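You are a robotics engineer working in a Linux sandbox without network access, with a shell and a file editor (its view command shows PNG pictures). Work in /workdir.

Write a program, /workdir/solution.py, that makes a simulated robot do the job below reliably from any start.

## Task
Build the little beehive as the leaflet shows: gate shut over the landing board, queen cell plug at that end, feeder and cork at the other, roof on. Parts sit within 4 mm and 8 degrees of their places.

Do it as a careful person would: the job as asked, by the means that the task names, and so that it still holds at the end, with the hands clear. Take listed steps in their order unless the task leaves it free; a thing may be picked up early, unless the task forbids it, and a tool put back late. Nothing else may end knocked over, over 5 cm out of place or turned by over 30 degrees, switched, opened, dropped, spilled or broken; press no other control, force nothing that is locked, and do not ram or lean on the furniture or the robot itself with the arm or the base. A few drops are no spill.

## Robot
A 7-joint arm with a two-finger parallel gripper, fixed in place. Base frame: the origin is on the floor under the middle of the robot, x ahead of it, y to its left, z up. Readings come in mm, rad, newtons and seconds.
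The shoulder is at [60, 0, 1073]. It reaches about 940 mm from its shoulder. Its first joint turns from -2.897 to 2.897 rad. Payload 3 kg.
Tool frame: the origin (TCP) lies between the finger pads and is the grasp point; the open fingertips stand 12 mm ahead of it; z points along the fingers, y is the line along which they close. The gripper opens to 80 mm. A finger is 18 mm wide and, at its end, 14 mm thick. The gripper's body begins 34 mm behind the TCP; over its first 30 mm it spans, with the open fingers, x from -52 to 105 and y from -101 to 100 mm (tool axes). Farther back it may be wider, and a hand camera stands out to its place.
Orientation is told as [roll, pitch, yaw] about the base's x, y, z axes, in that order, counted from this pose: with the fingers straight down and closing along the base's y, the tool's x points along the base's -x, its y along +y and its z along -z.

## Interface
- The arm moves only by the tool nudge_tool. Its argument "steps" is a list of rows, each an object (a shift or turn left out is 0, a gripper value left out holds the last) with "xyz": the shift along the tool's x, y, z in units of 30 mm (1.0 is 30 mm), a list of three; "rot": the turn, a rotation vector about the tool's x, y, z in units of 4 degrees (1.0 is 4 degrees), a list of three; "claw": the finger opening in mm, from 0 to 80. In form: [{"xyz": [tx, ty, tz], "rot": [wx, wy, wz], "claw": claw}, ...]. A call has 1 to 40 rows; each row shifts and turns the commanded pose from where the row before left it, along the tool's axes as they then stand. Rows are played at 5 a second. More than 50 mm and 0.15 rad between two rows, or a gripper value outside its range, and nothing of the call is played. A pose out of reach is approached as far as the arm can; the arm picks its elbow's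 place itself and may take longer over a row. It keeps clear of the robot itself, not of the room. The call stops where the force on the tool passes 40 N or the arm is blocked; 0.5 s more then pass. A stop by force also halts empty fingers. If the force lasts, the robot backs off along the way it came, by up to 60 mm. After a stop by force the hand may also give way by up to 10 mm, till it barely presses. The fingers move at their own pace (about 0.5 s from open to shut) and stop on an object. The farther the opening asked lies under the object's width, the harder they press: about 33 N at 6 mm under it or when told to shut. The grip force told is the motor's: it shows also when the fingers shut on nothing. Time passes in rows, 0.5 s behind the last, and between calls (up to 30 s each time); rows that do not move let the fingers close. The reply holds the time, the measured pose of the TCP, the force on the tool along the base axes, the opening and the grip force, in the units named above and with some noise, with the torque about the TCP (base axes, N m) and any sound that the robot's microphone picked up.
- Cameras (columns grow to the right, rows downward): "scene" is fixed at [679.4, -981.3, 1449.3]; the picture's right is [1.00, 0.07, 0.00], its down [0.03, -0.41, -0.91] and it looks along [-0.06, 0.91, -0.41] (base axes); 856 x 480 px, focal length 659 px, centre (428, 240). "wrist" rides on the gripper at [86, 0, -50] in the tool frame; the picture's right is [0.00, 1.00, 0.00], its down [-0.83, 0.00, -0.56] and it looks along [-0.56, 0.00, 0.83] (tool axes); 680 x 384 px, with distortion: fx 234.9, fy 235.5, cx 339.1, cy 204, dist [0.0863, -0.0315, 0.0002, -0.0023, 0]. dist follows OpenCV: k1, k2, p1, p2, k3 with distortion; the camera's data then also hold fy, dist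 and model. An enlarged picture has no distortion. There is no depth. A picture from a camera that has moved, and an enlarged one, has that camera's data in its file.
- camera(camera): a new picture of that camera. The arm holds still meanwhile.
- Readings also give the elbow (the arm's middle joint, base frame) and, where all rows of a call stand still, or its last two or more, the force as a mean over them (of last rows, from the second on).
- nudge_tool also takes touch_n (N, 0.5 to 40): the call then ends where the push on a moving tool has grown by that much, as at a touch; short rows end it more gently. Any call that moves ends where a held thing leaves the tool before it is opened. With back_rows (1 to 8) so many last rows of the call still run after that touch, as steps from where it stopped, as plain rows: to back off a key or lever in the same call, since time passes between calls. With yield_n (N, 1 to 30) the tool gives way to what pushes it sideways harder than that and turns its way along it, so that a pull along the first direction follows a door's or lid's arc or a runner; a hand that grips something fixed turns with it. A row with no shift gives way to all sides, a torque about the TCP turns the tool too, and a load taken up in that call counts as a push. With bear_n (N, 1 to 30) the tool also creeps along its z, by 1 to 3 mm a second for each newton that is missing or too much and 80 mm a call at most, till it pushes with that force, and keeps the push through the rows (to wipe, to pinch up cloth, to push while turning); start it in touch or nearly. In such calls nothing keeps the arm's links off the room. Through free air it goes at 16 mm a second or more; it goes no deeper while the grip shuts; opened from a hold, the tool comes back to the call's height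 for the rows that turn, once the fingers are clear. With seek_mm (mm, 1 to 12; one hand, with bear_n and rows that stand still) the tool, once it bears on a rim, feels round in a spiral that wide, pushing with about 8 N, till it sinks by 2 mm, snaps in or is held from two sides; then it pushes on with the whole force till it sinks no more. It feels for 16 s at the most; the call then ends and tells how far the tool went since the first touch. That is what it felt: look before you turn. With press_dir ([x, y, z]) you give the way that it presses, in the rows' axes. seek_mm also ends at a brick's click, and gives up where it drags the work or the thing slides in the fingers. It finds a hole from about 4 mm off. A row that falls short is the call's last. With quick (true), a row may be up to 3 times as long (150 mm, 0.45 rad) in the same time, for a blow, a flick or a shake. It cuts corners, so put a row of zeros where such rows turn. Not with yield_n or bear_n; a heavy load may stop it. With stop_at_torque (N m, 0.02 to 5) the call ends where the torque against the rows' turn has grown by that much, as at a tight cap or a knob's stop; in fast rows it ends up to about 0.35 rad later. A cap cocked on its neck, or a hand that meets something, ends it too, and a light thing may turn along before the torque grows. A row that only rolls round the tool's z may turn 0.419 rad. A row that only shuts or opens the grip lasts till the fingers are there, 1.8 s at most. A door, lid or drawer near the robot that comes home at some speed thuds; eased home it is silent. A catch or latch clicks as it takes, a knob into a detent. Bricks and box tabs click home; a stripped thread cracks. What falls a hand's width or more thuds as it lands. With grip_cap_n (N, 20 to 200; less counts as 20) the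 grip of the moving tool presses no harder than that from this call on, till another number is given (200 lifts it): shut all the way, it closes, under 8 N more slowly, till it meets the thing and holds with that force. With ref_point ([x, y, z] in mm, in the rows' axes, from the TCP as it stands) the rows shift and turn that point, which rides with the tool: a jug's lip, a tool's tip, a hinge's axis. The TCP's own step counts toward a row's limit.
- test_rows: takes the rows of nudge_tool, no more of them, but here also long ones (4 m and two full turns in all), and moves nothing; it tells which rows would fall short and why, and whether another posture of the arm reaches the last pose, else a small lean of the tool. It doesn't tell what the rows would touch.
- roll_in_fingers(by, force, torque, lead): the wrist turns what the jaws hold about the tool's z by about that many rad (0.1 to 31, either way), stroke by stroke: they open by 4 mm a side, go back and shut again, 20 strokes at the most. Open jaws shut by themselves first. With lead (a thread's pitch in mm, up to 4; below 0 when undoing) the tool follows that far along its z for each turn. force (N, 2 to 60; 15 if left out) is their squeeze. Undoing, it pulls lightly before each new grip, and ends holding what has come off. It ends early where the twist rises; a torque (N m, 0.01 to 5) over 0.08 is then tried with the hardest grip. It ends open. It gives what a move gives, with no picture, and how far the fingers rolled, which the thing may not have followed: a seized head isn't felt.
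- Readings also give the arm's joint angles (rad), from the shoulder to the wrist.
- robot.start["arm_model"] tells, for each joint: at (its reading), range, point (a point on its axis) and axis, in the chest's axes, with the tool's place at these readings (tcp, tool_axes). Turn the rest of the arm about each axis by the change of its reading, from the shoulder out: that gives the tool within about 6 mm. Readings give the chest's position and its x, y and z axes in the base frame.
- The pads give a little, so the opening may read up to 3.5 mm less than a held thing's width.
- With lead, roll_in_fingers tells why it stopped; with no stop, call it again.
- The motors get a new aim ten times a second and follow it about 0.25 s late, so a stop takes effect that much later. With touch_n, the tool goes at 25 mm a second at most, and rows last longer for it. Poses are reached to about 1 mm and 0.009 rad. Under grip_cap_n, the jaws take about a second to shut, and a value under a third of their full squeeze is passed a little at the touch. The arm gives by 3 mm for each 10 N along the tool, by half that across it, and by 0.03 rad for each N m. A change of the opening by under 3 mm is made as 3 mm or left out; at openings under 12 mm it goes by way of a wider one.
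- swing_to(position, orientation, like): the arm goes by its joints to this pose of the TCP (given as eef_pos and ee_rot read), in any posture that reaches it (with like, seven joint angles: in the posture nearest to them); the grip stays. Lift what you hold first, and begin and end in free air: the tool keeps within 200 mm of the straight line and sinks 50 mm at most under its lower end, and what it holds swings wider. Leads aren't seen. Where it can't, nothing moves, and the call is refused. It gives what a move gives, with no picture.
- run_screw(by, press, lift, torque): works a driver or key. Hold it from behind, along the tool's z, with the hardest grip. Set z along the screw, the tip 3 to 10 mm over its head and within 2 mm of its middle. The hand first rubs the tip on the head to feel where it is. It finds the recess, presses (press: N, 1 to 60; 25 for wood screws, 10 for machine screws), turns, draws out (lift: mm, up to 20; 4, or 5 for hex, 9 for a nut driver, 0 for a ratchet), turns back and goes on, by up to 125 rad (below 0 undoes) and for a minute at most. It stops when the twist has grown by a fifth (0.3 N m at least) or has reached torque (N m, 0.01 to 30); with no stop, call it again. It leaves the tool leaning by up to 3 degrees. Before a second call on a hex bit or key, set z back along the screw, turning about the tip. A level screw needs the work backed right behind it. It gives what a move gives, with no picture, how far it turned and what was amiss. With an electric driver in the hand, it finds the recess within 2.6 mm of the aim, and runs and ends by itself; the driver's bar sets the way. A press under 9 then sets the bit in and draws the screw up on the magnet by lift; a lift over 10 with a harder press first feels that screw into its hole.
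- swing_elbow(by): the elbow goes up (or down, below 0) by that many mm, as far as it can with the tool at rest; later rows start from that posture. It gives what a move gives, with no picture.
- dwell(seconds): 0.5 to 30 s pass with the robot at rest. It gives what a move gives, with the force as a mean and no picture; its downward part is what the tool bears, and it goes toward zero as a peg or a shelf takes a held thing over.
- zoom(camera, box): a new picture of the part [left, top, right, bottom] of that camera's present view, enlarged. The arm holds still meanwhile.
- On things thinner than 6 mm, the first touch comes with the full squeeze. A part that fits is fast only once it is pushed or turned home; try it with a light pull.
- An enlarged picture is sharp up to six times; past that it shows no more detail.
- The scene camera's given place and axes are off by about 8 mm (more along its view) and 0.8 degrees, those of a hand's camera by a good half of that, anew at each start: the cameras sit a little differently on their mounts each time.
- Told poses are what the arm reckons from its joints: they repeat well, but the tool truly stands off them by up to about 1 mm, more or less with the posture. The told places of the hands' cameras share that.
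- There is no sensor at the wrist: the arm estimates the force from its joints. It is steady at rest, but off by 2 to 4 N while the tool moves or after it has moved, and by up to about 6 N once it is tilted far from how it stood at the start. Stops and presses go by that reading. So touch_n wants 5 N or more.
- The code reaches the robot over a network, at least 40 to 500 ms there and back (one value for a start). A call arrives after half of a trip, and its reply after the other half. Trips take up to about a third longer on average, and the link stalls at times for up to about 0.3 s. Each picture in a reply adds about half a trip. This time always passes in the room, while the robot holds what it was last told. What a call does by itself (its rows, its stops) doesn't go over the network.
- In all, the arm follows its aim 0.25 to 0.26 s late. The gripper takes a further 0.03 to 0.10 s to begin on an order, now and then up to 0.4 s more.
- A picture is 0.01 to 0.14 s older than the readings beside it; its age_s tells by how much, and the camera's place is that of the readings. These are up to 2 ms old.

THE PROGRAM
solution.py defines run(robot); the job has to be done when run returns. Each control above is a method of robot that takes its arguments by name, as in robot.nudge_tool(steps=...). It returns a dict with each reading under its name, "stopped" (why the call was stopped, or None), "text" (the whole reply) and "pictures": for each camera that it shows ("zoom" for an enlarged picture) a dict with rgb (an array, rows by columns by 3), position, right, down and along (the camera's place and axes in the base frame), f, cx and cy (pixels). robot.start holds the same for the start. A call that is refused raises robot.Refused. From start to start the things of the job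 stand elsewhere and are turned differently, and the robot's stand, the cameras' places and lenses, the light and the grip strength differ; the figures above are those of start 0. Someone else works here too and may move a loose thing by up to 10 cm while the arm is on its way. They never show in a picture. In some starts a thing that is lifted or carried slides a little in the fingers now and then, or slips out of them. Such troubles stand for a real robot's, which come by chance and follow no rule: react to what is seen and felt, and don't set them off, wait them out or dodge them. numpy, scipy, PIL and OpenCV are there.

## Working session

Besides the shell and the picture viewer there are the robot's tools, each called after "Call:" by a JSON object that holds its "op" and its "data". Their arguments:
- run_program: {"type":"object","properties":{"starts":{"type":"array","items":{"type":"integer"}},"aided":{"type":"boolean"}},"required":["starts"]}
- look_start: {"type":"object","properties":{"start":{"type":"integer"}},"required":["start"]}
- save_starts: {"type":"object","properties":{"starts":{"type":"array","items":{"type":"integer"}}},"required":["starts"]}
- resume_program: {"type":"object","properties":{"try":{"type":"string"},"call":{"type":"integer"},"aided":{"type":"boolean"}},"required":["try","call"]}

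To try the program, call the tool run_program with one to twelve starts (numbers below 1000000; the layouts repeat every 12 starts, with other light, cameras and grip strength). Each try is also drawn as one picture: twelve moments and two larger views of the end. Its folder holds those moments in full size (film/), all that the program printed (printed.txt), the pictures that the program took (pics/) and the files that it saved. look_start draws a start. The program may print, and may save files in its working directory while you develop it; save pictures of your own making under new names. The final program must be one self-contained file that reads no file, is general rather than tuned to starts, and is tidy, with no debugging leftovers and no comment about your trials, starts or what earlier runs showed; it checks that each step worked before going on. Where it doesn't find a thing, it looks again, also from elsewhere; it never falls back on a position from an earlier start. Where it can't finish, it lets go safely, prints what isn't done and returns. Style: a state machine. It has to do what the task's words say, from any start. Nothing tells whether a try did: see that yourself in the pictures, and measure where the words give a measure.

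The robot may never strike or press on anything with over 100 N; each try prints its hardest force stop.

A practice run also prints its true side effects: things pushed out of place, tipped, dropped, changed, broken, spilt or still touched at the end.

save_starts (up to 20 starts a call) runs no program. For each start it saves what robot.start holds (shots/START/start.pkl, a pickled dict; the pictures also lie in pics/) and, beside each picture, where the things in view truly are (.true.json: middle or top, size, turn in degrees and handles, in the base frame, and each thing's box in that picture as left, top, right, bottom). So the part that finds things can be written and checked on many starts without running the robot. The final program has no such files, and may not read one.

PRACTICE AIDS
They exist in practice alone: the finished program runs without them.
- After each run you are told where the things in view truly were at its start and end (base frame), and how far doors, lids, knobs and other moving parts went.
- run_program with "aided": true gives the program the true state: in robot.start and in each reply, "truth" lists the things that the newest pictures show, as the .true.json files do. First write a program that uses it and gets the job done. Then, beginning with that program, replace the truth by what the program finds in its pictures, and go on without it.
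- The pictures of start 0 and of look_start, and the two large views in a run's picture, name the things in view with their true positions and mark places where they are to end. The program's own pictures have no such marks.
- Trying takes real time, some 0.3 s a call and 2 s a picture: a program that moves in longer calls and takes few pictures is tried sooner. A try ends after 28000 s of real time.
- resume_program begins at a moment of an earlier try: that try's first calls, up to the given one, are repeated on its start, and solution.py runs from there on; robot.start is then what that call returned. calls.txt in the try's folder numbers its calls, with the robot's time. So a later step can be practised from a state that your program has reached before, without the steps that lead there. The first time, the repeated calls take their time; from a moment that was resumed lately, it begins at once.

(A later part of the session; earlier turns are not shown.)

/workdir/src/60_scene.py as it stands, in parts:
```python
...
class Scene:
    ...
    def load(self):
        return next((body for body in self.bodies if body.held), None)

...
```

```bash
cd /workdir; cat src/70_plan.py
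```

```text
# ---------------------------------------------------------------- grips and places


@dataclasses.dataclass(eq=False)
class Hold:
    """A way to grip a part: the tool's pose in the part's frame, before and after the fingers shut."""
    pose: np.ndarray
    width: float
    opening: float
    cost: float = 0.0
    approach: np.ndarray = None

    def __post_init__(self):
        if self.approach is None:
            self.approach = self.pose


def pinches(point, width, opening, yaws=(0, 180), tilt=0, cost=0.0):
    """Grips from above that close along y, or along x for a yaw of 90; the hand leans by the tilt."""
    lean = turn("z", yaws[0]) @ turn("y", tilt) @ turn("z", -yaws[0])
    return [Hold(shift(*point) @ lean @ turn("z", yaw) @ DOWN, width, opening, cost) for yaw in yaws]


def top_holds(top, depth, width, opening, tilts=(0, -15, 15, -30, 30), offsets=(0,)):
    """Grips on the top edge of an upright part, whose lowest corner is the depth below it."""
    holds = []
    for tilt, offset in itertools.product(tilts, offsets):
        drop = FINGERTIP * np.cos(np.radians(tilt)) + 9 * abs(np.sin(np.radians(tilt)))
        holds += pinches((offset, 0, top - depth + drop), width, opening, tilt=tilt, cost=abs(tilt) / 8 + abs(offset) / 12)
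    return holds


def tipping_holds():
    """Grips for a feeder beyond upright reach: the far finger tips it into the leaning hand."""
    holds = []
    for hold, side, (tip, lean) in itertools.product(top_holds(83.8, 22, 20, 80, (0, -15, 15), (0, -30, 30)), SIGNS,
                                                     ((8, 10), (13, 18), (14, 23), (14, 28))):
        tipped = shift(y=9.7 * side) @ turn("x", -tip * side) @ shift(y=-9.7 * side) @ shift(*hold.pose[:3, 3])
        approach = tipped @ turn("x", (tip - lean) * side) @ shift(*-hold.pose[:3, 3]) @ hold.pose
        holds.append(Hold(hold.pose, 20, 80, hold.cost + 4 + lean / 4, approach))
    return holds


ACROSS, ALL_ROUND = (90, 270), tuple(range(0, 360, 30))
HOLDS = {
    "side": top_holds(99.8, 14, 11, 30),
    "entrance": top_holds(127.9, 28, 11, 30),
    "blue": top_holds(127.9, 28, 11, 30),
    "gate": (pinches((0, -13.2, 88), 16, 34, ACROSS) + pinches((0, -13.2, 89), 16, 34, ACROSS, 9, 2)
             + [hold for tilt in (32, 39, 46, 53, 60) for hold in pinches((0, 2, 68), 36, 54, ACROSS, tilt)]
             + [hold for tilt in (-45, -55) for hold in pinches((0, -19.5, 79), 16, 34, ACROSS, tilt, 3)]),
    "frame": top_holds(83.8, 12, 14, 30),
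    "feeder": top_holds(83.8, 13, 20, 40, offsets=(0, -25, 25)) + tipping_holds(),
    "cover": top_holds(15.8, 10.8, 57, 73, (0, -15, 15), (0, -25, 25, -45, 45)),
    "plug": (pinches((0, 0, 14.5), 20, 34, ALL_ROUND)
             + [hold for tilt in (45, 50) for hold in pinches((0, 6.6, 9), 20, 34, ACROSS, tilt)]
             + [Hold(turn("x", -90) @ hold.pose, hold.width, hold.opening, 3)
                for hold in pinches((0, -8, 4.5), 20, 34, ACROSS) + pinches((0, 7, 4.5), 42, 56)]),
    "cork": pinches((0, 0, 14.5), 21, 35, ALL_ROUND),
    "roof": top_holds(52, 20.5, 16, 40, (0, -12, 12)),
}
SYMMETRY = {"entrance": (0,), "gate": (0,), "plug": ALL_ROUND, "cork": ALL_ROUND}


@dataclasses.dataclass(eq=False)
class Berth:
    """Where a part is let go: a pose on its anchor, or in the room if there is none.

    The part is lined up by sight at each of the stops, which are heights over that pose, to within the
    tolerance.  It then goes down until it rests, or is let go there in the air if it is to drop.
    """
    anchor: Body
    place: np.ndarray
    stops: tuple
    tolerance: float = 0.45
    drop: bool = False
    opening: float = 10.0
    room: float = 1.5
    force: float = 6.0

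    @property
    def pose(self):
        return self.anchor.pose @ self.place if self.anchor else self.place

    def turns(self, yaws):
        return [dataclasses.replace(self, place=self.place @ turn("z", yaw)) for yaw in yaws]


def standoff(tool, distance=70):
    """A pose on the hand's way down to the tool pose."""
    return shift(*distance * unit(UP - tool[:3, 2])) @ tool


class Planner:
    """Chooses grips that suit both where a part is and where it is to go."""

    def __init__(self, scene):
        self.scene, self.arm = scene, scene.arm

    def strain(self, tool):
        """How awkward the pose is for the arm; infinite if it is out of reach."""
        spare, roll = self.arm.stretch(tool)
        if spare < 4 or roll < 4 or tool[2, 2] > -0.4:
            return np.inf
        return 12 / spare + 15 / roll + (angle_between(tool[:3, 2], -UP) / 45) ** 2

    def pick_cost(self, part, pose, hold):
        tool = pose @ hold.approach
        cost = self.strain(tool) + hold.cost
        if cost == np.inf or self.strain(standoff(tool)) == np.inf:
            return np.inf
        hand = hand_shape(round(hold.opening))
        if apply(tool, hand.points)[:, 2].min() < self.scene.table + 0.8:
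            return np.inf
        room = 25
        for distance in (0, 15, 40, 70):
            room = self.scene.room_for(hand, standoff(tool, distance), [part], room)
            if room < 2.5 or separation(hand, standoff(tool, distance), part.shape, pose, 2) < 1:
                return np.inf
        return cost + 8 / room if self.scene.room_for_forearm(tool, [part]) > 5 else np.inf

    def place_cost(self, part, berth, hold):
        tool = berth.pose @ hold.pose
        cost = self.strain(tool) + self.strain(raised(tool, berth.stops[0]))
        if cost == np.inf:
            return np.inf
        hand = hand_shape(round(hold.width + berth.opening))
        if apply(tool, hand.points)[:, 2].min() < self.scene.table + 0.8:
            return np.inf
        room = self.scene.room_for(hand, tool, [part])
        if room < berth.room or self.scene.room_for_forearm(tool, [part]) < 5:
            return np.inf
        return cost + 8 / max(room, 3) + self.blindness(berth, tool)

    def blindness(self, berth, tool):
        """A price for lining up where the camera can hardly see the anchor."""
        if berth.anchor is None:
            return 0.0
        eye = (raised(tool, berth.stops[-1]) @ self.scene.camera.seat)[:3, 3]
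        mouth = berth.pose[:3, 3] + berth.stops[-1] * UP
        hidden = berth.anchor.shape.hides(apply(inv(berth.anchor.pose), [mouth]), apply(inv(berth.anchor.pose), eye))
        return 6.0 * hidden[0]

    def playable(self, pick, place):
        """Whether the robot itself agrees that it can make the moves."""
        way = [self.arm.aim]
        for tool in (pick, place):
            high = self.arm.within_reach(raised(tool, 120), 6)
            way += self.arm.arc(way[-1], high) + [tool, high]
        return self.arm.can_follow(way[1:])

    def stages(self, part):
        """Free places on the table where the part can be set down to be gripped anew."""
        stance = shift(*-apply(STANCES[part.kind], part.shape.middle)[:2]) @ STANCES[part.kind]
        near = (self.arm.aim @ part.pose if part.held else part.pose)[:3, 3]
        for spot in self.scene.free_spots(near, 26)[:14]:
            for yaw in range(0, 360, 30):
                pose = shift(*spot) @ turn("z", yaw) @ stance
                if self.arm.polar(pose)[1] < 760 and self.scene.room_for(part.shape, pose, [part], 16) > 15:
                    yield Berth(None, pose, (25,), tolerance=1.5, opening=14, room=4, force=5)

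    def direct(self, part, picks, berths):
        """The ways from the picks straight to the berths, the best first."""
        ways = [(cost + self.place_cost(part, berth, hold), hold, berth) for hold, cost in picks for berth in berths]
        return sorted((way for way in ways if way[0] < np.inf), key=lambda way: way[0])

    def staged(self, part, picks, berths):
        """The ways from the picks to stages from where the berths can be served, the best first."""
        onward = {}
        for cost, hold, _ in self.direct(part, [(hold, 0) for hold in HOLDS[part.kind] if hold.approach is hold.pose], berths):
            onward.setdefault(hold, cost)
        ways = []
        for stage in self.stages(part):
            rest = min([cost + self.pick_cost(part, stage.pose, hold) for hold, cost in onward.items()] + [np.inf])
            if rest < np.inf:
                ways += [(cost + rest, hold, stage) for cost, hold, _ in self.direct(part, picks[:6], [stage])[:1]]
            if len(ways) >= 12:
                break
        return sorted(ways, key=lambda way: way[0])

    def route(self, part, berths, may_stage=True):
        """The grip and the berth or stage for the part's next move, or None."""
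        picks = [(hold, self.pick_cost(part, part.pose, hold)) for hold in HOLDS[part.kind]]
        picks = sorted((pick for pick in picks if pick[1] < np.inf), key=lambda pick: pick[1])
        upright = [pick for pick in picks if pick[0].approach is pick[0].pose]
        for choose, among in ((self.direct, upright), (self.staged, picks))[:1 + may_stage]:
            for _, hold, berth in choose(part, among, berths)[:6] if among else ():
                if self.playable(part.pose @ hold.approach, berth.pose @ hold.pose):
                    return hold, berth
        return None

    def reroute(self, part, width, berths):
        """The berth or stage that suits the grip that the held part now has, or None."""
        picks = [(Hold(inv(part.pose), width, width), 0)]
        ways = self.direct(part, picks, berths) or self.staged(part, picks, berths)
        return ways[0][2] if ways else None

    def slides(self, part, berths, step=10.0):
        """First strokes of free ways over the table to where the part can be gripped, the best first."""
        scene, axes = self.scene, step * levelled(part.pose)[:3, :2]
        holds = {hold for _, hold, _ in self.direct(part, [(hold, 0) for hold in HOLDS[part.kind]], berths)}
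        least_depth = min(scene.depth_in_kit(part.middle) - 1, -30)
        farthest = max(np.hypot(*(part.middle - self.arm.shoulder)[:2]) + 6, 740)

        @functools.lru_cache(None)
        def room(cell):
            middle = part.middle + axes @ cell
            if np.hypot(*(middle - self.arm.shoulder)[:2]) > farthest or scene.depth_in_kit(middle) < least_depth:
                return -np.inf
            return scene.room_for(part.shape, shift(*axes @ cell) @ part.pose, [part], 8)

        def first_stroke(path):
            least = min(map(room, path)) - 1
            return axes @ next(cell for cell in path[::-1] if cell == path[1] or all(
                room(tuple(spot)) > least for spot in np.linspace((0, 0), cell, 12)))

        queue, seen, found = [(0.0, [(0, 0)])], set(), []
        while queue and queue[0][0] < min([450] + [25 * total for total, _ in found]):
            length, path = heapq.heappop(queue)
            if path[-1] in seen:
                continue
            seen.add(path[-1])
            cost = min([self.pick_cost(part, shift(*axes @ path[-1]) @ part.pose, hold) for hold in holds] + [np.inf])
            if cost < np.inf and length:
                found.append((cost + length / 25, path))
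            for move in itertools.product((-1, 0, 1), repeat=2):
                cell = path[-1][0] + move[0], path[-1][1] + move[1]
                if cell not in seen and room(cell) > min(room((0, 0)), 0) - 1:
                    heapq.heappush(queue, (length + step * np.hypot(*move) + 3 * (8 - room(cell)), path + [cell]))
        return [first_stroke(path) for _, path in sorted(found)[:6]]

    def dragging(self, part, stroke):
        """Where the shut fingertips are to press on the part's top, and how far to draw it from there, or None."""
        face = part.shape.solids[-1 if part.kind == "cover" else 0]
        upward = part.shape.normals @ part.pose[2, :3] > 0.9
        spots = apply(part.pose, part.shape.skin[upward & (face.distance(part.shape.skin) < 0.1)])
        middle, inward = spots.mean(0), unit((self.arm.shoulder - part.middle) * (1, 1, 0))
        spans = ((spots - middle) @ inward).max(), ((spots - middle) @ unit(stroke)).max()
        options = []
        for ahead in (spans[0] - 50, spans[0] - 30) if part.kind == "roof" else (0,):
            point = middle + ahead * inward
            way = unit(stroke) * min(np.linalg.norm(stroke) * 1.15, max(35, 1.6 * (spans[1] - ahead)))
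            for lean, roll in itertools.product(range(0, 50, 5), range(-90, 181, 15)):
                tool = shift(*point) @ turn("z", heading(-inward)) @ turn("y", -lean) @ turn("z", roll) @ DOWN
                tool = raised(tool, point[2] - apply(tool, hand_shape(0).points)[:, 2].min())
                strain = max(self.strain(tool), self.strain(shift(*way) @ tool), self.strain(standoff(tool, 40)))
                options.append((strain + abs(roll) / 400 + lean / 15 + ahead / 40, tool, way))
        for strain, tool, way in sorted(options, key=lambda option: option[0])[:60]:
            if strain < np.inf and all(self.scene.room_for(hand_shape(0), pose, [part], 7) > 6
                                       for pose in (tool, shift(*way) @ tool, standoff(tool, 40))):
                return tool, way
        return None
```

```bash
cd /workdir; cat src/80_build.py; cat dev/devtail.py
```

```text
# ---------------------------------------------------------------- the leaflet's steps


@dataclasses.dataclass
class Step:
    """A part and its place: on the hive, between its side walls, or on an earlier step's part."""
    name: str
    kind: str
    on: str
    place: np.ndarray
    berth: dict
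    aside: tuple = (0, 0)


WALL = dict(stops=(148, 132), tolerance=0.55)
HUNG = dict(stops=(110, 15), opening=3.4, room=-1.5, force=5)
PEG = dict(stops=(50, 14), tolerance=0.25, force=8)
STEPS = [
    Step("first side wall", "side", "hive", shift(66, 0, FLOOR_TOP) @ turn("z", 90), WALL),
    Step("second side wall", "side", "hive", shift(-66, 0, FLOOR_TOP) @ turn("z", 90), WALL),
    Step("entrance wall", "entrance", "hive", shift(0, -74, FLOOR_TOP), WALL),
    Step("blue wall", "blue", "hive", shift(0, 74, FLOOR_TOP), WALL),
    Step("gate", "gate", "entrance wall", shift(y=-8.65), dict(stops=(125, 51), drop=True), (0, 9)),
    Step("first frame", "frame", "walls", shift(0, -45, 38), dict(stops=(100, 8), tolerance=0.6, opening=4.4, room=0, force=5), (14.5, 10)),
    Step("second frame", "frame", "walls", shift(0, -15, 38), HUNG),
    Step("third frame", "frame", "walls", shift(0, 15, 38), HUNG),
    Step("feeder", "feeder", "walls", shift(0, 45, 38), dict(stops=(95, 8), opening=4.4, room=-0.5, drop=True), (-11, 17.5)),
    Step("first cover", "cover", "walls", shift(0, -29.9, 116), dict(stops=(55, 8), opening=4.4, room=0, drop=True), (17, 4.5)),
    Step("second cover", "cover", "walls", shift(0, 29.3, 116), dict(stops=(45, 6), opening=4.4, room=0, drop=True), (-8.5, 16.5)),
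    Step("queen cell plug", "plug", "first cover", shift(z=16), PEG),
    Step("cork", "cork", "second cover", shift(z=16), PEG),
    Step("roof", "roof", "hive", shift(z=128), dict(stops=(50,), tolerance=1.0)),
]

IN_HAND = spread(1.0, 0.35, 1.0, 0.35, 1.2, 0.35)
SLID_IN_HAND = spread(6, 0.4, 6, 0.4, 8, 0.4)
SEARCH_PATTERN = [(0, 0), (0, 0), (0.7, 0), (-0.7, 0), (0, 0.7), (0, -0.7), (0, 0), (1.2, 1.2), (-1.2, -1.2), (1.2, -1.2), (-1.2, 1.2)]
MOST_SETBACKS = 8


def misplacement(body, pose, goal):
    """How far the body's middle is from where the goal has it, and by how many degrees it is turned."""
    offset = apply(inv(goal) @ pose, body.shape.middle) - body.shape.middle
    if SYMMETRY.get(body.kind) is ALL_ROUND:
        return offset, angle_between(pose[:3, 2], goal[:3, 2])
    return offset, min(apart(pose, goal @ turn("z", yaw))[1] for yaw in SYMMETRY.get(body.kind, (0, 180)))


class Builder:
    """The state machine.  Each state is a method that returns the next one."""

    def __init__(self, robot):
        self.scene = Scene(robot)
        self.arm, self.planner = self.scene.arm, Planner(self.scene)
        self.built = {}
        self.step = self.part = self.hold = self.grip = self.berth = None
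        self.setbacks = self.moves = 0

    def run(self, state=None):
        state = state or self.survey
        while state:
            try:
                log("STATE", state.__name__, self.step and self.step.name)
                state = state()
            except (Setback, self.arm.robot.Refused) as trouble:
                log("SETBACK", trouble)
                self.setbacks += 1
                self.trouble = str(trouble)
                state = None if state == self.give_up else self.recover if self.setbacks <= MOST_SETBACKS else self.give_up

    # -- where things belong

    @property
    def hive(self):
        return self.scene.one("hive")

    def seat(self, step):
        """The body that the step's part goes onto, and the part's pose in that body's frame."""
        if step.on == "walls":
            first, second = (apply(inv(self.hive.pose) @ self.built[name].pose, 95 * UP)
                             for name in ("first side wall", "second side wall"))
            return self.hive, shift(*(first + second)[:2] / 2) @ turn("z", heading(first - second)) @ step.place
        return self.built.get(step.on, self.hive), step.place

    def berths(self):
        """Where the part is to be let go next: a gate that does not stand yet goes into its stand."""
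        step, part = self.step, self.part
        anchor, place = self.seat(step)
        upright = (part.pose[2, 2] > 0.9) if not part.held else (abs(part.pose[2, 2]) > 0.93)
        if part.kind == "gate" and not upright:
            return Berth(self.scene.one("stand"), np.eye(4), (42, 25)).turns((0, 180))
        if part.kind == "plug" and not upright:
            return Berth(anchor, raised(place, 8), (45, 25), 0.35, drop=True).turns(ALL_ROUND)
        return Berth(anchor, place @ shift(0, *step.aside), **step.berth).turns(SYMMETRY.get(part.kind, (0, 180)))

    # -- states

    def survey(self):
        self.scene.survey()
        return self.choose

    def choose(self):
        """Takes the leaflet's next step and the nearest loose part for it."""
        checkpoint(self)
        self.step = next((step for step in STEPS if step.name not in self.built), None)
        self.part, self.setbacks, self.moves = None, 0, 0
        return self.locate if self.step else self.finish

    def locate(self):
        """Makes sure that a part for the step is known; one that may lie in many ways gets a close look."""
        scene, kind = self.scene, self.step.kind
        if self.part is None:
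            loose = [body for body in scene.every(kind) if body not in self.built.values()]
            if not loose:
                self.arm.fingers(80)
                scene.take_stock(scene.sweep(turned=-6 if self.setbacks % 2 else 4))
                raise Setback(f"the {self.step.name} was not in sight")
            self.part = min(loose, key=self.effort)
        if kind in ("gate", "plug"):
            self.arm.fingers(80)
            views = scene.views_of(self.part, (-45, 45), 200, 35)
            self.sight(self.part, views, spread(3, 3, 2, 3, 3, 3))
            if kind == "gate" and self.part.pose[2, 2] < 0.9 and not scene.one("stand"):
                self.find_stand(views)
        return self.plan

    def effort(self, body):
        """Orders loose parts of one kind: those that can be gripped as they lie first, then the nearer."""
        blocked = all(self.planner.pick_cost(body, body.pose, hold) == np.inf for hold in HOLDS[body.kind])
        return blocked, np.linalg.norm(body.middle - self.arm.shoulder)

    def find_stand(self, views):
        chart = Chart(views, self.scene.bodies, self.part.middle, 130, self.scene.table)
        self.scene.bodies += [body for merit, body in search("stand", chart, self.scene.bodies) if merit > 0.45]
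        if not self.scene.one("stand"):
            raise Setback("the gate's stand is not in sight")

    def plan(self):
        self.moves += 1
        if self.moves > 12:
            raise Setback(f"the {self.step.name} does not get to its place")
        route = self.planner.route(self.part, self.berths(), self.part.kind != "roof")
        if route:
            self.hold, self.berth = route
            log("  route hold", six(self.hold.approach), "tool polar", self.arm.polar(self.part.pose @ self.hold.approach),
                "berth", self.berth.anchor and self.berth.anchor.kind, self.arm.polar(self.berth.pose @ self.hold.pose))
            return self.grasp
        if self.part.kind in ("roof", "cover", "gate"):
            return self.drag
        raise Setback(f"there is no grip on the {self.step.name}")

    def sight(self, body, views, doubt):
        """Fits a resting body to new pictures."""
        before = body.pose
        fit(body, views, self.scene.bodies, doubt)
        merit = merit_of(body, views, self.scene.bodies)
        log("  sight", body.kind, round(merit, 2), six(inv(before) @ body.pose))
        overlay(views[-1], self.scene.bodies, "sight_" + body.kind)
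        if merit < FOUND:
            body.put(before)
            raise Setback(f"the {body.kind} is not where it was")

    def grasp(self):
        """Looks at the part once more from just above it, grips it and lifts it."""
        scene, arm, part, hold = self.scene, self.arm, self.part, self.hold
        arm.fingers(hold.opening)
        scene.travel(standoff(part.pose @ hold.approach))
        for _ in range(3):
            before = part.pose
            self.sight(part, [scene.shoot(part)], spread(3, 3, 0.4, *[min(LEANS.get(part.kind, 0.1), 0.7)] * 2, 3))
            if max(apart(before, part.pose)) < 3:
                break
            if self.planner.pick_cost(part, part.pose, hold) == np.inf:
                return self.plan
            arm.go(standoff(part.pose @ hold.approach), rest=1)
        tool = part.pose @ hold.approach
        arm.go(standoff(tool, 28))
        if not arm.feel(tool, 8, 25):
            arm.move(standoff(tool))
            raise Setback(f"the fingers met something at the {self.step.name}")
        arm.fingers(0)
        log("  gap", arm.gap)
        if not -4.5 < arm.gap - hold.width < 2:
            arm.fingers(hold.opening)
            arm.move(standoff(tool))
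            raise Setback(f"the fingers missed the {self.step.name}")
        self.hive.riders = [body for body in self.hive.riders if body is not part]
        self.grip = part.pose = inv(hold.pose)
        part.held = True
        arm.go(raised(tool, 35), speed=60)
        return self.carry

    def still_held(self):
        if self.arm.gap < self.hold.width - 6:
            self.part.pose, self.part.held = self.arm.pose @ self.part.pose, False
            raise Setback(f"the {self.step.name} slipped out of the fingers")

    def tool_for(self, height, offset=(0, 0)):
        return shift(*offset, height) @ self.berth.pose @ inv(self.part.pose)

    def carry(self):
        self.still_held()
        self.scene.travel(self.tool_for(self.berth.stops[0]))
        return self.insert

    def sight_in_hand(self, view):
        """Fits the held part to the picture, as it was gripped or as it may have slid since."""
        part, results = self.part, []
        for doubt in (IN_HAND, SLID_IN_HAND):
            part.pose = self.grip
            results.append((fit(part, [view], self.scene.bodies, doubt), part.pose))
        (kept, kept_pose), (slid, slid_pose) = results
        if slid > kept + 0.07:
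            log("  SLID %.2f %.2f" % (kept, slid))
            self.grip = kept_pose = slid_pose
        part.pose = kept_pose
        return max(kept, slid)

    def line_up(self, height, offset):
        """Brings the held part over its berth, by pictures that show both."""
        scene, part, berth = self.scene, self.part, self.berth
        for share in (1, 0.8, 0.6, 0.6, 0.6):
            self.arm.go(blend(self.arm.aim, self.tool_for(height, offset), share), speed=90, rest=1)
            self.still_held()
            if part.kind == "roof":
                return
            mouth = Body(part.kind, raised(berth.pose, berth.stops[-1] - 10))
            view = scene.shoot(part, mouth, margin=30)
            merit = self.sight_in_hand(view)
            moved, seen = np.zeros(6), 0
            if berth.anchor:
                start = berth.anchor.pose
                seen = fit(berth.anchor, [view], scene.bodies, on_table(1.5, 0.7))
                moved = six(inv(start) @ berth.anchor.pose)
            error = inv(self.tool_for(height, offset) @ part.pose) @ view.tool @ part.pose
            points = part.shape.points[part.shape.points[:, 2] < part.shape.low[2] + 5] if berth.anchor else part.shape.points
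            miss = abs(apply(error, points) - points)[:, :2].max()
            log("  line", height, "miss %.2f" % miss, six(error), "merit %.2f" % merit, "grip", six(part.pose @ self.hold.pose), "anchor %.2f" % seen, moved[[0, 1, 5]])
            overlay(view, scene.bodies, "line_" + part.kind)
            if miss < (berth.tolerance if height == berth.stops[-1] else 2):
                return

    def insert(self):
        """Lines the part up and feels its way down; where it catches, tries again a little to the side."""
        arm, berth = self.arm, self.berth
        for height in berth.stops[:-1]:
            self.line_up(height, (0, 0))
        for offset in SEARCH_PATTERN:
            self.line_up(berth.stops[-1], offset)
            start = arm.aim
            end = raised(start, self.tool_for(0 if berth.drop else -3)[2, 3] - start[2, 3])
            for force in (berth.force, berth.force + 5):
                arm.feel(end, force, 25)
                self.still_held()
                height = arm.pose[2, 3] - self.tool_for(0)[2, 3]
                log("  down", offset, "height %.1f" % height, arm.force)
                if height < 2.5:
                    return self.release
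                if height > berth.stops[-1] - 8:
                    break
            arm.go(start, speed=60)
        raise Setback(f"the {self.step.name} does not go in")

    def release(self):
        arm, part, berth = self.arm, self.part, self.berth
        arm.fingers(self.hold.width + berth.opening)
        part.pose, part.held = berth.pose, False
        arm.go(raised(arm.aim, 25), speed=50)
        arm.go(self.arm.within_reach(raised(arm.aim, 45), 4), rest=1)
        if berth.anchor is None or berth.anchor.kind in ("stand", "block"):
            return self.locate
        return self.check

    def measure(self):
        """Looks at the part on the hive from two sides; tells how far it is from its place."""
        scene, part, hive = self.scene, self.part, self.hive
        self.arm.fingers(80)
        roll = self.arm.polar(self.arm.aim)[5]
        rolls = (np.clip(roll, -80, 170), np.clip(roll, -80, 170) + (75 if roll < 45 else -75))
        views = []
        for roll in rolls:
            scene.travel(scene.viewpoint(part.middle, roll, 220, 8))
            views.append(scene.shoot(part, hive if part.shape.radius > 40 else part, margin=10 if part.shape.radius > 40 else 60))
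        anchor, place = self.seat(self.step)
        guesses = [part.pose, anchor.pose @ place, anchor.pose @ place @ shift(0, self.step.aside[0], min(self.step.aside[1], 10))]
        if part.kind == "cover":
            guesses.append(anchor.pose @ place @ shift(0, self.step.aside[0] + 28, 8) @ turn("x", -16) @ shift(0, -28, -8))
        part.pose = guesses[1]
        before = hive.pose
        seen = fit(hive, views, scene.bodies, on_table(2, 1))
        results = []
        for guess in guesses:
            part.pose = hive.pose @ inv(before) @ guess
            fit(part, views, scene.bodies, spread(1.5, 1.5, 2, 2, 2, 1.5))
            results.append((merit_of(part, views, scene.bodies), part.pose))
        merit, part.pose = max(results, key=lambda result: result[0])
        anchor, place = self.seat(self.step)
        offset, angle = misplacement(part, part.pose, anchor.pose @ place)
        log("  measure hive %.2f" % seen, six(inv(before) @ hive.pose)[[0, 1, 5]], np.round([m for m, _ in results], 2), offset, round(angle, 1))
        for k, view in enumerate(views):
            overlay(view, scene.bodies, "check%d_%s" % (k, part.kind))
        if merit < 0.5:
            raise Setback(f"the {self.step.name} is not at its place")
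        return offset, angle

    def check(self):
        """Accepts the step, or chooses how to set the part right."""
        offset, angle = self.measure()
        if np.linalg.norm(offset) < 2.6 and angle < 4:
            self.built[self.step.name] = self.part
            self.hive.riders.append(self.part)
            return self.choose
        self.moves += 1
        if self.moves > 12:
            raise Setback(f"the {self.step.name} does not get to its place")
        if self.step.on == "walls" and np.linalg.norm(offset) < 30:
            return self.shove
        if np.linalg.norm(offset[:2]) < 2 and offset[2] < 14 and angle < 5:
            return self.press
        return self.locate

    def shove(self):
        """Pushes a part along the side walls, with the sides of the open fingers, until it is home."""
        scene, arm, part = self.scene, self.arm, self.part
        anchor, place = self.seat(self.step)
        goal = anchor.pose @ place
        points = apply(inv(goal) @ part.pose, part.shape.cloud)
        way = -np.sign(apply(inv(goal) @ part.pose, part.shape.middle)[1])
        tips = (135.5 if self.step.name == "second cover" else 126) - place[2, 3]
        points = points[(points[:, 2] > tips) & (abs(points[:, 0]) < 45)]
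        if not len(points):
            return self.locate
        start = (points[:, 1] * way).min() - 13
        end = (apply(np.eye(4), part.shape.points)[:, 1] * way).min() - 9 + 0.7
        tools = [[goal @ shift(0, y * way, tips + FINGERTIP) @ turn("z", yaw) @ DOWN for y in (start, end, end - 4)] for yaw in ACROSS]
        start, end, back = min(tools, key=lambda poses: self.planner.strain(poses[0]))
        arm.fingers(44)
        scene.travel(raised(start, 50))
        scene.shoot(part)
        arm.go(raised(start, 22))
        if arm.feel(start, 6, 25):
            arm.feel(end, 10, 12)
            log("  shoved", arm.force, six(inv(end) @ arm.pose))
            arm.move(back, speed=30)
        arm.go(raised(arm.aim, 60))
        return self.check

    def press(self):
        """Presses a part home with the shut fingers."""
        scene, arm, part = self.scene, self.arm, self.part
        point = apply(part.pose, [0, -11 if part.kind == "gate" else 0, part.shape.high[2]])
        yaws = ACROSS if part.kind == "gate" else ALL_ROUND
        tools = [shift(*point + FINGERTIP * UP) @ turn("z", heading(self.hive.pose[:3, 0]) + yaw) @ DOWN for yaw in yaws]
        tool = min(tools, key=lambda pose: self.planner.strain(pose) - scene.room_for(hand_shape(0), raised(pose, -8), [part]) / 5)
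        arm.fingers(0)
        scene.travel(raised(tool, 45))
        arm.go(raised(tool, 6))
        arm.feel(raised(tool, -22), 20, 15)
        log("  pressed", arm.force, six(inv(tool) @ arm.pose))
        arm.go(raised(tool, 60))
        return self.check

    def drag(self):
        """Draws a flat part that is out of reach, or too near to others, over the table by its top."""
        scene, arm, part = self.scene, self.arm, self.part
        choices = (self.planner.dragging(part, stroke) for stroke in self.planner.slides(part, self.berths()))
        tool, stroke = next(filter(None, choices), (None, None))
        if tool is None:
            raise Setback(f"there is no grip on the {self.step.name}")
        log("  drag", arm.polar(tool), stroke)
        arm.fingers(0)
        scene.travel(standoff(tool, 40))
        before = part.pose
        self.sight(part, [scene.shoot(part)], on_table(3, 3))
        if max(apart(before, part.pose)) > 8:
            return self.plan
        arm.go(raised(tool, 8))
        arm.feel(raised(tool, -6), 5, 15)
        down = (inv(arm.aim)[:3, :3] @ -UP).tolist()
        arm.follow([arm.aim] * 4 + divide(arm.aim, [shift(*stroke) @ arm.aim], 6), bear_n=10, press_dir=down)
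        arm.aim = arm.pose
        arm.go(raised(arm.aim, 20), standoff(arm.aim, 70))
        start = part.pose
        part.pose = shift(*stroke * 0.75) @ part.pose
        arm.fingers(80)
        self.sight(part, scene.views_of(part, (0,), 240, 40), on_table(10, 5))
        log("  dragged", (part.pose - start)[:3, 3], six(inv(start) @ part.pose)[3:])
        return self.plan

    def recover(self):
        """Gets the hand clear and finds the part anew."""
        scene, arm, part = self.scene, self.arm, self.part
        if scene.load:
            self.still_held()
            arm.move(scene.lifted(arm.aim, CRUISE), speed=60)
            self.berth = self.planner.reroute(part, self.hold.width, self.berths())
            if not self.berth:
                raise Setback(f"there is no place to set the {self.step.name} down")
            return self.carry
        arm.move(arm.within_reach(scene.lifted(arm.aim, CRUISE), 4), speed=100)
        if not self.step:
            return self.survey
        if part:
            scene.refind(part)
            log("  refound", part.middle, part.pose[:3, 2])
        return self.locate

    def finish(self):
        self.arm.move(self.arm.within_reach(self.scene.lifted(self.arm.aim, CRUISE + 80)))
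        print("The hive is built.")

    def give_up(self):
        print("Not done:", ", ".join(step.name for step in STEPS if step.name not in self.built), "-", self.trouble)


def run(robot):
    Builder(robot).run()
# ---- dev instrumentation
import pickle as _pk, time as _time, os as _os
from PIL import Image as _Im
_LOG=open('log.txt','w');_T0=_time.time();_N=[0]
np.set_printoptions(precision=2,suppress=True,linewidth=200)
def log(*a):
    print('[%d %ds]'%(_N[0],_time.time()-_T0),*a,file=_LOG,flush=True)
class _Spy:
    def __init__(s,r): s.r=r;s.start=r.start;s.Refused=r.Refused;s.truth=r.start.get('truth')
    def __getattr__(s,n):
        f=getattr(s.r,n)
        def g(**k):
            _N[0]+=1;rep=f(**k)
            if rep.get('truth'): s.truth=rep['truth']
            if rep.get('stopped'): log('  stop:',rep['stopped'],np.round(rep['ft_force'],1))
            if n=='nudge_tool' and ('short' in rep['text'] or DEV.get('verbose')): log('  text:',rep['text'][:300].replace(chr(10),' | '))
            return rep
        return g
def six(T):
    u=untwist(T);return np.r_[u[:3],np.degrees(u[3:])]
def overlay(view,bodies,name,k=2):
    im=cv2.resize(np.clip(view.image,0,255).astype('u1'),None,fx=k,fy=k,interpolation=cv2.INTER_CUBIC)
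    for b in bodies:
        if b.kind in('rack',): continue
        for u in Outline(b,view,bodies).spots(): cv2.circle(im,(int((u[0]+.5)*k),int((u[1]+.5)*k)),1,(255,0,255) if b.held else (0,255,255),-1)
    _Im.fromarray(im).save('v%03d_%s.jpg'%(_N[0],name),quality=88)
def checkpoint(b):
    sc=b.scene;c=sc.camera;ix=sc.bodies.index
    _pk.dump(dict(bodies=[(x.kind,x.pose,[ix(r) for r in x.riders]) for x in sc.bodies],built={k:ix(v) for k,v in b.built.items()},table=sc.table,bearing=sc.bearing,outposts=sc.outposts,
        error=c.error,seat=c.seat,tone=c.table_tone,lens={k:(v if k!='rgb' else np.zeros(v.shape,'u1')) for k,v in c.lens.items()},shoulder=b.arm.shoulder),open('ck%d.pkl'%(_N[0]+_BASE[0]),'wb'))
    log('CHECKPOINT',_N[0]+_BASE[0],len(b.built),'table %.1f'%sc.table)
_BASE=[0]
def restore(robot,path):
    d=_pk.load(open(path,'rb'));_BASE[0]=int(path.split('ck')[-1][:-4])
    rep=robot.dwell(seconds=.5);st=dict(robot.start);st.update(rep)
    st['pictures']=dict(wrist=d['lens'],scene=dict(position=[0,0,2000.],along=[.1,0,-1.]));st['arm_model']=dict(point=[d['shoulder']-st['chest position']]);robot.start=st
    b=Builder(robot);sc=b.scene;c=sc.camera
    sc.bodies=[Body(k,p) for k,p,_ in d['bodies']]
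    for x,(_,_,r) in zip(sc.bodies,d['bodies']): x.riders=[sc.bodies[i] for i in r]
    b.built={k:sc.bodies[i] for k,i in d['built'].items()};sc.table=d['table'];sc.bearing=d['bearing'];sc.outposts=d['outposts']
    c.error,c.seat,c.table_tone=d['error'],d['seat'],d['tone'];c.seats=[0]*20
    return b
def run(robot):
    robot=_Spy(robot)
    global MOST_SETBACKS
    MOST_SETBACKS=DEV.get('setbacks',MOST_SETBACKS)
    if DEV.get('steps'): del STEPS[DEV['steps']:]
    if DEV.get('ck'): b=restore(robot,DEV['ck']);b.run(b.choose)
    else: Builder(robot).run()
```

```bash
cd /workdir; cat dev/sim.py dev/dry.py dev/cmp.py dev/off.py dev/mont.py; ls runs | tr '\n' ' '; ls runs/019_start44 | head -30; ls runs/019_start44/pics | head -50 | tr '\n' ' '; free -m; nproc
```

```text
# dev: offline planner harness:  exec(open('dev/sim.py').read()); b=offline('runs/x/ck150.pkl')
import sys,glob,os,pickle,time; sys.path.insert(0,'/workdir/dev')
from mont import mont
os.chdir('/tmp')
for _f in sorted(glob.glob('/workdir/src/*.py'))+['/workdir/dev/devtail.py']: exec(compile(open(_f).read(),_f,'exec'))
DEV={}
def log(*a): print(*a)
class Fake:
    class Refused(Exception): pass
    def __init__(s):
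        s.start=pickle.load(open('/workdir/shots/0/start.pkl','rb'))
    def dwell(s,**k): return {k:v for k,v in s.start.items() if k not in('pictures',)}
    def test_rows(s,**k): return {}
def offline(path): return restore(Fake(),os.path.join('/workdir',path))
def why(b,part,berths):
    P=b.planner
    for h in HOLDS[part.kind]:
        tool=part.pose@h.approach;hand=hand_shape(round(h.opening))
        print(six(h.approach).round(),'pick %.1f'%P.pick_cost(part,part.pose,h),'strain %.1f'%P.strain(tool),'low %.1f'%(apply(tool,hand.points)[:,2].min()-b.scene.table),'room %.1f'%b.scene.room_for(hand,tool,[part]),
          'self %.1f'%min(separation(hand,standoff(tool,d),part.shape,part.pose,9) for d in (0,15,40)),'place',np.round([P.place_cost(part,x,h) for x in berths[:4]],1),b.arm.polar(tool).round(1))
def topview(b,extra=(),k=0.9,size=(760,900)):
    R=turn('z',-heading(b.hive.middle-b.arm.shoulder));im=np.full((size[0],size[1],3),255,'u1')
    def px(p): q=apply(R,np.atleast_2d(p)-b.arm.shoulder);return np.c_[size[1]/2-q[:,1]*k,size[0]-(q[:,0]-280)*k].astype(np.int32)
    for shape,pose,col,name in [(x.shape,x.pose,(0,0,0) if x.kind!='rack' else (180,180,180),x.kind) for x in b.scene.bodies]+list(extra):
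        for so in shape.solids:
            c=apply(pose,[(x,y,z) for x,y in so.outline for z in(so.bottom,so.top)]);cv2.polylines(im,[cv2.convexHull(px(c))],True,col,1)
    cv2.polylines(im,[cv2.convexHull(px(np.c_[np.array(b.scene.outposts),np.zeros(len(b.scene.outposts))]))],True,(0,200,0),1)
    return im
exec(open('/workdir/dev/sim.py').read())
b=offline(sys.argv[1])
for st in STEPS:
    if st.name in b.built: continue
    loose=[x for x in b.scene.every(st.kind) if x not in b.built.values()]
    if not loose: print(st.name,'MISSING');break
    b.step=st;b.part=min(loose,key=b.effort)
    for it in range(5):
        B=b.berths();t0=time.time();r=b.planner.route(b.part,B,st.kind!='roof')
        if not r:
            if st.kind not in('roof','cover','gate'): print(st.name,'NO GRIP');break
            S=b.planner.slides(b.part,B);d=next(filter(None,(b.planner.dragging(b.part,x) for x in S[:8])),None)
            if not d: print(st.name,'NO DRAG',np.round(S),b.part.middle);break
            print(st.name,'%.1fs drag'%(time.time()-t0),S[0].round(),d[1].round(),b.arm.polar(d[0]).round(1));b.part.pose=shift(*d[1]*.8)@b.part.pose;continue
        h,be=r;t=be.pose@h.pose
        if st.kind not in('side','blue','entrance','frame') or h.cost: print(st.name,'%.1fs'%(time.time()-t0),be.anchor and be.anchor.kind,'hold',HOLDS[st.kind].index(h),'cost %.1f %.1f'%(b.planner.pick_cost(b.part,b.part.pose,h),b.planner.place_cost(b.part,be,h)),b.arm.polar(b.part.pose@h.approach).round(1)[[1,3,4,5]],b.arm.polar(t).round(1)[[1,3,4,5]])
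        b.part.pose=be.pose
        if be.anchor and be.anchor.kind!='stand': break
    a,p=b.seat(st);b.part.pose=a.pose@p;b.built[st.name]=b.part
# compare a checkpoint with the layout's truth
exec(open('/workdir/dev/sim.py').read())
import json
KIND={'hive floor':'hive','notched side wall':'side','blue end wall':'blue','entrance wall':'entrance','wax frame':'frame','red feeder':'feeder','entrance gate':'gate','cover board':'cover','queen cell plug':'plug','cork stopper':'cork','hive roof':'roof'}
for d in sys.argv[1:]:
    d=os.path.join('/workdir',d);cks=sorted(glob.glob(d+'/ck*.pkl'),key=lambda f:int(f.split('ck')[-1][:-4]))
    if not cks: continue
    b=offline(cks[0]);k=int(d.split('start')[1])%12
    T=json.load(open(glob.glob(f'/workdir/shots/{k}/pics/*scene.true.json')[0]))['things'];bad=[]
    for t in T:
        if t['name'] not in KIND: continue
        c=[x for x in b.scene.every(KIND[t['name']])]
        if not c: bad.append((t['name'],'missing'));continue
        x=min(c,key=lambda x:np.linalg.norm(x.middle-t['centre']));e=x.middle-t['centre']
        if x.kind=='hive': e[2]-=5
        tilt=angle_between(x.pose[:3,2],UP);yaw=(heading(x.pose[:3,0])-t['yaw']+90)%180-90
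        if x.kind in('gate','entrance','hive','plug'): yaw=(heading(x.pose[:3,0])-t['yaw']+180)%360-180
        if np.linalg.norm(e)>4.5 or abs(tilt-t['tilt'])>4 or (abs(yaw)>4 and x.kind!='cork'): bad.append((x.kind,e.round(),round(tilt),t['tilt'],round(yaw)))
    print(d[-11:],'table %.1f'%b.scene.table,'stand',[x.middle.round() for x in b.scene.every('stand')],'leaf',len(b.scene.every('leaflet')),bad)
# dev: offline access to recorded surveys
import sys,pickle,glob,time; sys.path.insert(0,'/workdir/dev')
from mont import mont
for _f in sorted(glob.glob('/workdir/src/[1-5]*.py')): exec(compile(open(_f).read(),_f,'exec'))
np.set_printoptions(precision=2,suppress=True,linewidth=160)
KIND={'hive floor':'hive','notched side wall':'side','blue end wall':'blue','entrance wall':'entrance','wax frame':'frame','red feeder':'feeder','entrance gate':'gate','cover board':'cover','queen cell plug':'plug','cork stopper':'cork','hive roof':'roof','leaflet':'leaflet'}
class Cam: pass
def load(k):
    s=pickle.load(open('/workdir/runs/010_start%d/survey.pkl'%k,'rb'))
    c=Cam();c.error=np.eye(4);c.seat=twist(np.mean([untwist(inv(d['pose'])@camera_pose(d['pic'])) for d in s['data']],0))
    V=[View(d['pic'],c,80) for d in s['data']]
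    return s,c,V
def truth_body(t):
    k=KIND[t['name']];c=np.array(t['centre']);b=Body(k,np.eye(4))
    if k in('gate','plug','leaflet'): return None
    b.pose=shift(*c)@turn('z',t['yaw'])@shift(*-b.shape.middle)
    if k!='cork': b.pose[2,3]=740
    return b
def draw(view,bodies,k=2,others=(),crop=False):
    im=cv2.resize(np.clip(view.image,0,255).astype('u1'),None,fx=k,fy=k,interpolation=cv2.INTER_CUBIC);al=[]
    for b in bodies:
        o=Outline(b,view,[*bodies,*others])
        for u in o.spots():
            al.append(u)
            cv2.circle(im,(int((u[0]+.5)*k),int((u[1]+.5)*k)),0 if k<3 else 1,(0,255,255),-1)
    if crop and al:
        al=np.array(al)*k;lo=np.maximum(al.min(0)-30,0).astype(int);hi=(al.max(0)+30).astype(int);im=im[lo[1]:hi[1],lo[0]:hi[0]]
    return im
import sys
from PIL import Image, ImageDraw
def mont(fs,out,cols=2,scale=1.0):
    ims=[Image.open(f).convert('RGB') if isinstance(f,str) else Image.fromarray(f) for f in fs]
    if scale!=1: ims=[i.resize((int(i.width*scale),int(i.height*scale)),Image.LANCZOS) for i in ims]
    w=max(i.width for i in ims);h=max(i.height for i in ims)
    W=Image.new('RGB',(w*cols,h*((len(ims)+cols-1)//cols)))
    for k,i in enumerate(ims):
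        W.paste(i,(w*(k%cols),h*(k//cols)))
        if isinstance(fs[k],str): ImageDraw.Draw(W).text((w*(k%cols)+3,h*(k//cols)+3),fs[k].split('/')[-1],fill=(0,255,255))
    W.save(out)
if __name__=='__main__':
    mont(sys.argv[3:],'/tmp/m.png',int(sys.argv[1]),float(sys.argv[2]))
002_start1 003_start3 004_start3 005_start3 006_start4 007_start4 008_start1 009_start1 010_start12 010_start13 010_start14 010_start15 010_start16 010_start17 010_start18 010_start19 010_start20 010_start21 010_start22 010_start23 011_start35 012_start35 013_start35 014_start27 015_start27 016_start27 017_start27 018_start27 019_start36 019_start37 019_start38 019_start39 019_start40 019_start41 019_start42 019_start43 019_start44 019_start45 019_start46 019_start47 calls.txt
ck28.pkl
film
film.png
log.txt
pics
printed.txt
solution.py
000_scene.json 000_scene.png 000_wrist.json 000_wrist.png 003_zoom.json 003_zoom.png 006_zoom.json 006_zoom.png 008_zoom.json 008_zoom.png 010_zoom.json 010_zoom.png 013_zoom.json 013_zoom.png 015_zoom.json 015_zoom.png 017_zoom.json 017_zoom.png 020_zoom.json 020_zoom.png 022_zoom.json 022_zoom.png 026_zoom.json 026_zoom.png 028_zoom.json 028_zoom.png 031_zoom.json 031_zoom.png 033_zoom.json 033_zoom.png                total        used        free      shared  buff/cache   available
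Mem:            3984         285        3792          13          61        3699
Swap:              0           0           0
2
```

```bash
cd /workdir; for s in 37 44 42 38; do echo == $s; W=260 ./lg 019_start$s | tail -n 14; done
```

```text
== 37
[0 0s] STATE survey None
[32 243s]   table 738.9814347627122 740.5 [('hive', array([547., 502., 822.])), ('leaflet', array([604., 551., 873.])), ('roof', array([890., 318., 766.])), ('side', array([365., 562., 789.])), ('side', array([315., 512., 789.])), ('blue', array([415., 611., 8
[32 246s] CHECKPOINT 32 0 table 740.5
[32 246s] SETBACK there is no grip on the first side wall
[32 246s] STATE give_up first side wall
== 44
[0 0s] STATE survey None
[28 229s]   table 739.6164785121697 739.6164785121697 [('hive', array([663., 383., 823.])), ('leaflet', array([736., 411., 879.])), ('roof', array([929., 112., 767.])), ('side', array([471., 455., 790.])), ('side', array([421., 406., 790.])), ('blue', array([5
[28 239s] CHECKPOINT 28 0 table 739.6
[28 242s] SETBACK there is no grip on the first side wall
[28 242s] STATE give_up first side wall
== 42
[103 339s]   route hold [  0.    0.  111.9   0.  180.    0. ] tool polar [ 55.29 744.61 850.56  -0.    -0.01  79.69] berth hive [ 39.85 695.36 874.36  -0.    -0.   101.25]
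[103 339s] STATE grasp blue wall
[106 342s]   sight blue 1.16 [ 0.18  1.2  -0.51  0.55  0.03 -0.1 ]
[109 344s]   gap 10.9
[113 350s]   line 148 miss 0.75 [-0.66 -0.61  2.31 -0.11  0.04  0.15] merit 0.86 grip [-0.11  0.81 -1.57  0.15 -0.13  0.05] anchor 0.78 [-0.11 -0.36 -0.  ]
[115 352s]   line 132 miss 0.20 [-0.19  0.01 -0.58 -0.07  0.03  0.14] merit 0.88 grip [-0.09  0.79 -1.6   0.11 -0.11  0.08] anchor 0.77 [ 0.03  0.06 -0.03]
[116 359s]   down (0, 0) height 1.3 [-0.2 -0.7  1.2]
[119 361s] STATE check blue wall
[124 366s]   measure hive 0.75 [ 0.14  0.21 -0.  ] [1.34 1.34 1.34] [ 0.39  0.14 -0.15] 0.4
[124 366s] CHECKPOINT 124 4 table 738.4
[129 371s]   sight gate 1.05 [ 0.27  0.09  0.93 -0.42  0.37  1.9 ]
[129 371s] STATE drag gate
[129 373s] SETBACK there is no grip on the gate
[129 373s] STATE give_up gate
== 38
[144 408s]   sight gate 0.83 [ 1.73  1.36 -1.94  0.06  0.86  0.23]
[151 414s]   sight gate 1.02 [-7.93 -4.73 18.62 -0.05 -0.59 -0.16]
[151 414s]   dragged [-47.59  56.3   -0.38] [-0.05 -0.59 -0.16]
[151 414s] STATE drag gate
[151 418s]   drag [ 40.66 403.04 765.5    0.    -0.     0.32] [-48.87  50.67   0.  ]
[154 422s]   sight gate 0.84 [ 2.11  1.19 -2.4   0.06  0.71  0.18]
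[161 428s]   sight gate 1.05 [-6.45 -4.56 17.76 -0.08 -1.   -0.26]
[161 428s]   dragged [-48.98  53.02  -0.33] [-0.08 -1.   -0.26]
[162 429s]   route hold [  0.     2.    68.   109.16 109.16 -31.3 ] tool polar [ 53.64 403.53 759.23  -0.76   0.    95.61] berth stand [ 27.1  476.75 810.66   0.17  -0.53  17.94]
[162 429s] STATE grasp gate
[165 432s]   sight gate 1.17 [-0.2   0.67 -0.64  3.01 -0.73 -0.59]
[165 432s] STATE drag gate
[165 433s] SETBACK there is no grip on the gate
[165 433s] STATE give_up gate
```

```bash
cd /workdir; python3 dev/mont.py 2 1.0 shots/1/pics/000_scene.png shots/8/pics/000_scene.png shots/6/pics/000_scene.png shots/2/pics/000_scene.png; ls shots/1/pics; python3 - <<'E'
import json,glob
for k in range(12):
    T=json.load(open(glob.glob(f'/workdir/shots/{k}/pics/*scene.true.json')[0]))['things']
    d={t['name']:t for t in T}
    print(k,*[(n,[round(v) for v in d[n]['centre']],round(d[n]['yaw']),round(d[n]['tilt'])) for n in ('hive floor','leaflet','entrance gate','queen cell plug') if n in d])
print([t['name'] for t in T])
E
```

```text
000_scene.json
000_scene.png
000_scene.true.json
000_wrist.json
000_wrist.png
000_wrist.true.json
0 ('hive floor', [561, 330, 816], 138, 0) ('entrance gate', [546, 170, 758], 125, 101) ('queen cell plug', [624, 75, 750], 152, 90)
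1 ('hive floor', [546, 502, 816], 133, 0) ('entrance gate', [422, 303, 745], 102, 77) ('queen cell plug', [504, 255, 750], -117, 90)
2 ('hive floor', [491, 392, 816], 125, 0) ('entrance gate', [410, 208, 745], -123, 77) ('queen cell plug', [497, 175, 750], 105, 90)
3 ('hive floor', [593, 309, 816], -43, 0) ('entrance gate', [676, 123, 745], 54, 77) ('queen cell plug', [534, 156, 750], 77, 90)
4 ('hive floor', [522, 311, 816], -43, 0) ('entrance gate', [552, 142, 785], -45, 2) ('queen cell plug', [578, 189, 750], -175, 90)
5 ('hive floor', [471, 363, 816], -46, 0) ('entrance gate', [589, 206, 745], 115, 77) ('queen cell plug', [575, 85, 750], -136, 90)
6 ('hive floor', [538, 376, 816], -39, 0) ('entrance gate', [449, 237, 745], 88, 77) ('queen cell plug', [609, 148, 750], -95, 90)
7 ('hive floor', [576, 298, 816], -61, 0) ('entrance gate', [433, 188, 745], -115, 77) ('queen cell plug', [560, 97, 750], -119, 90)
8 ('hive floor', [663, 384, 816], -134, 0) ('entrance gate', [513, 227, 745], -40, 77) ('queen cell plug', [591, 157, 750], -166, 90)
9 ('hive floor', [586, -35, 816], -89, 0) ('entrance gate', [561, -196, 745], 130, 77) ('queen cell plug', [523, -280, 750], 121, 90)
10 ('hive floor', [618, 310, 816], -44, 0) ('entrance gate', [511, 184, 745], -64, 77) ('queen cell plug', [645, 98, 750], 123, 90)
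11 ('hive floor', [491, 423, 816], 128, 0) ('entrance gate', [576, 292, 745], 117, 77) ('queen cell plug', [578, 191, 750], -31, 90)
['hive floor', 'notched side wall', 'notched side wall', 'blue end wall', 'entrance wall', 'wax frame', 'wax frame', 'wax frame', 'red feeder', 'entrance gate', 'cover board', 'cover board', 'queen cell plug', 'cork stopper', 'hive roof']
```

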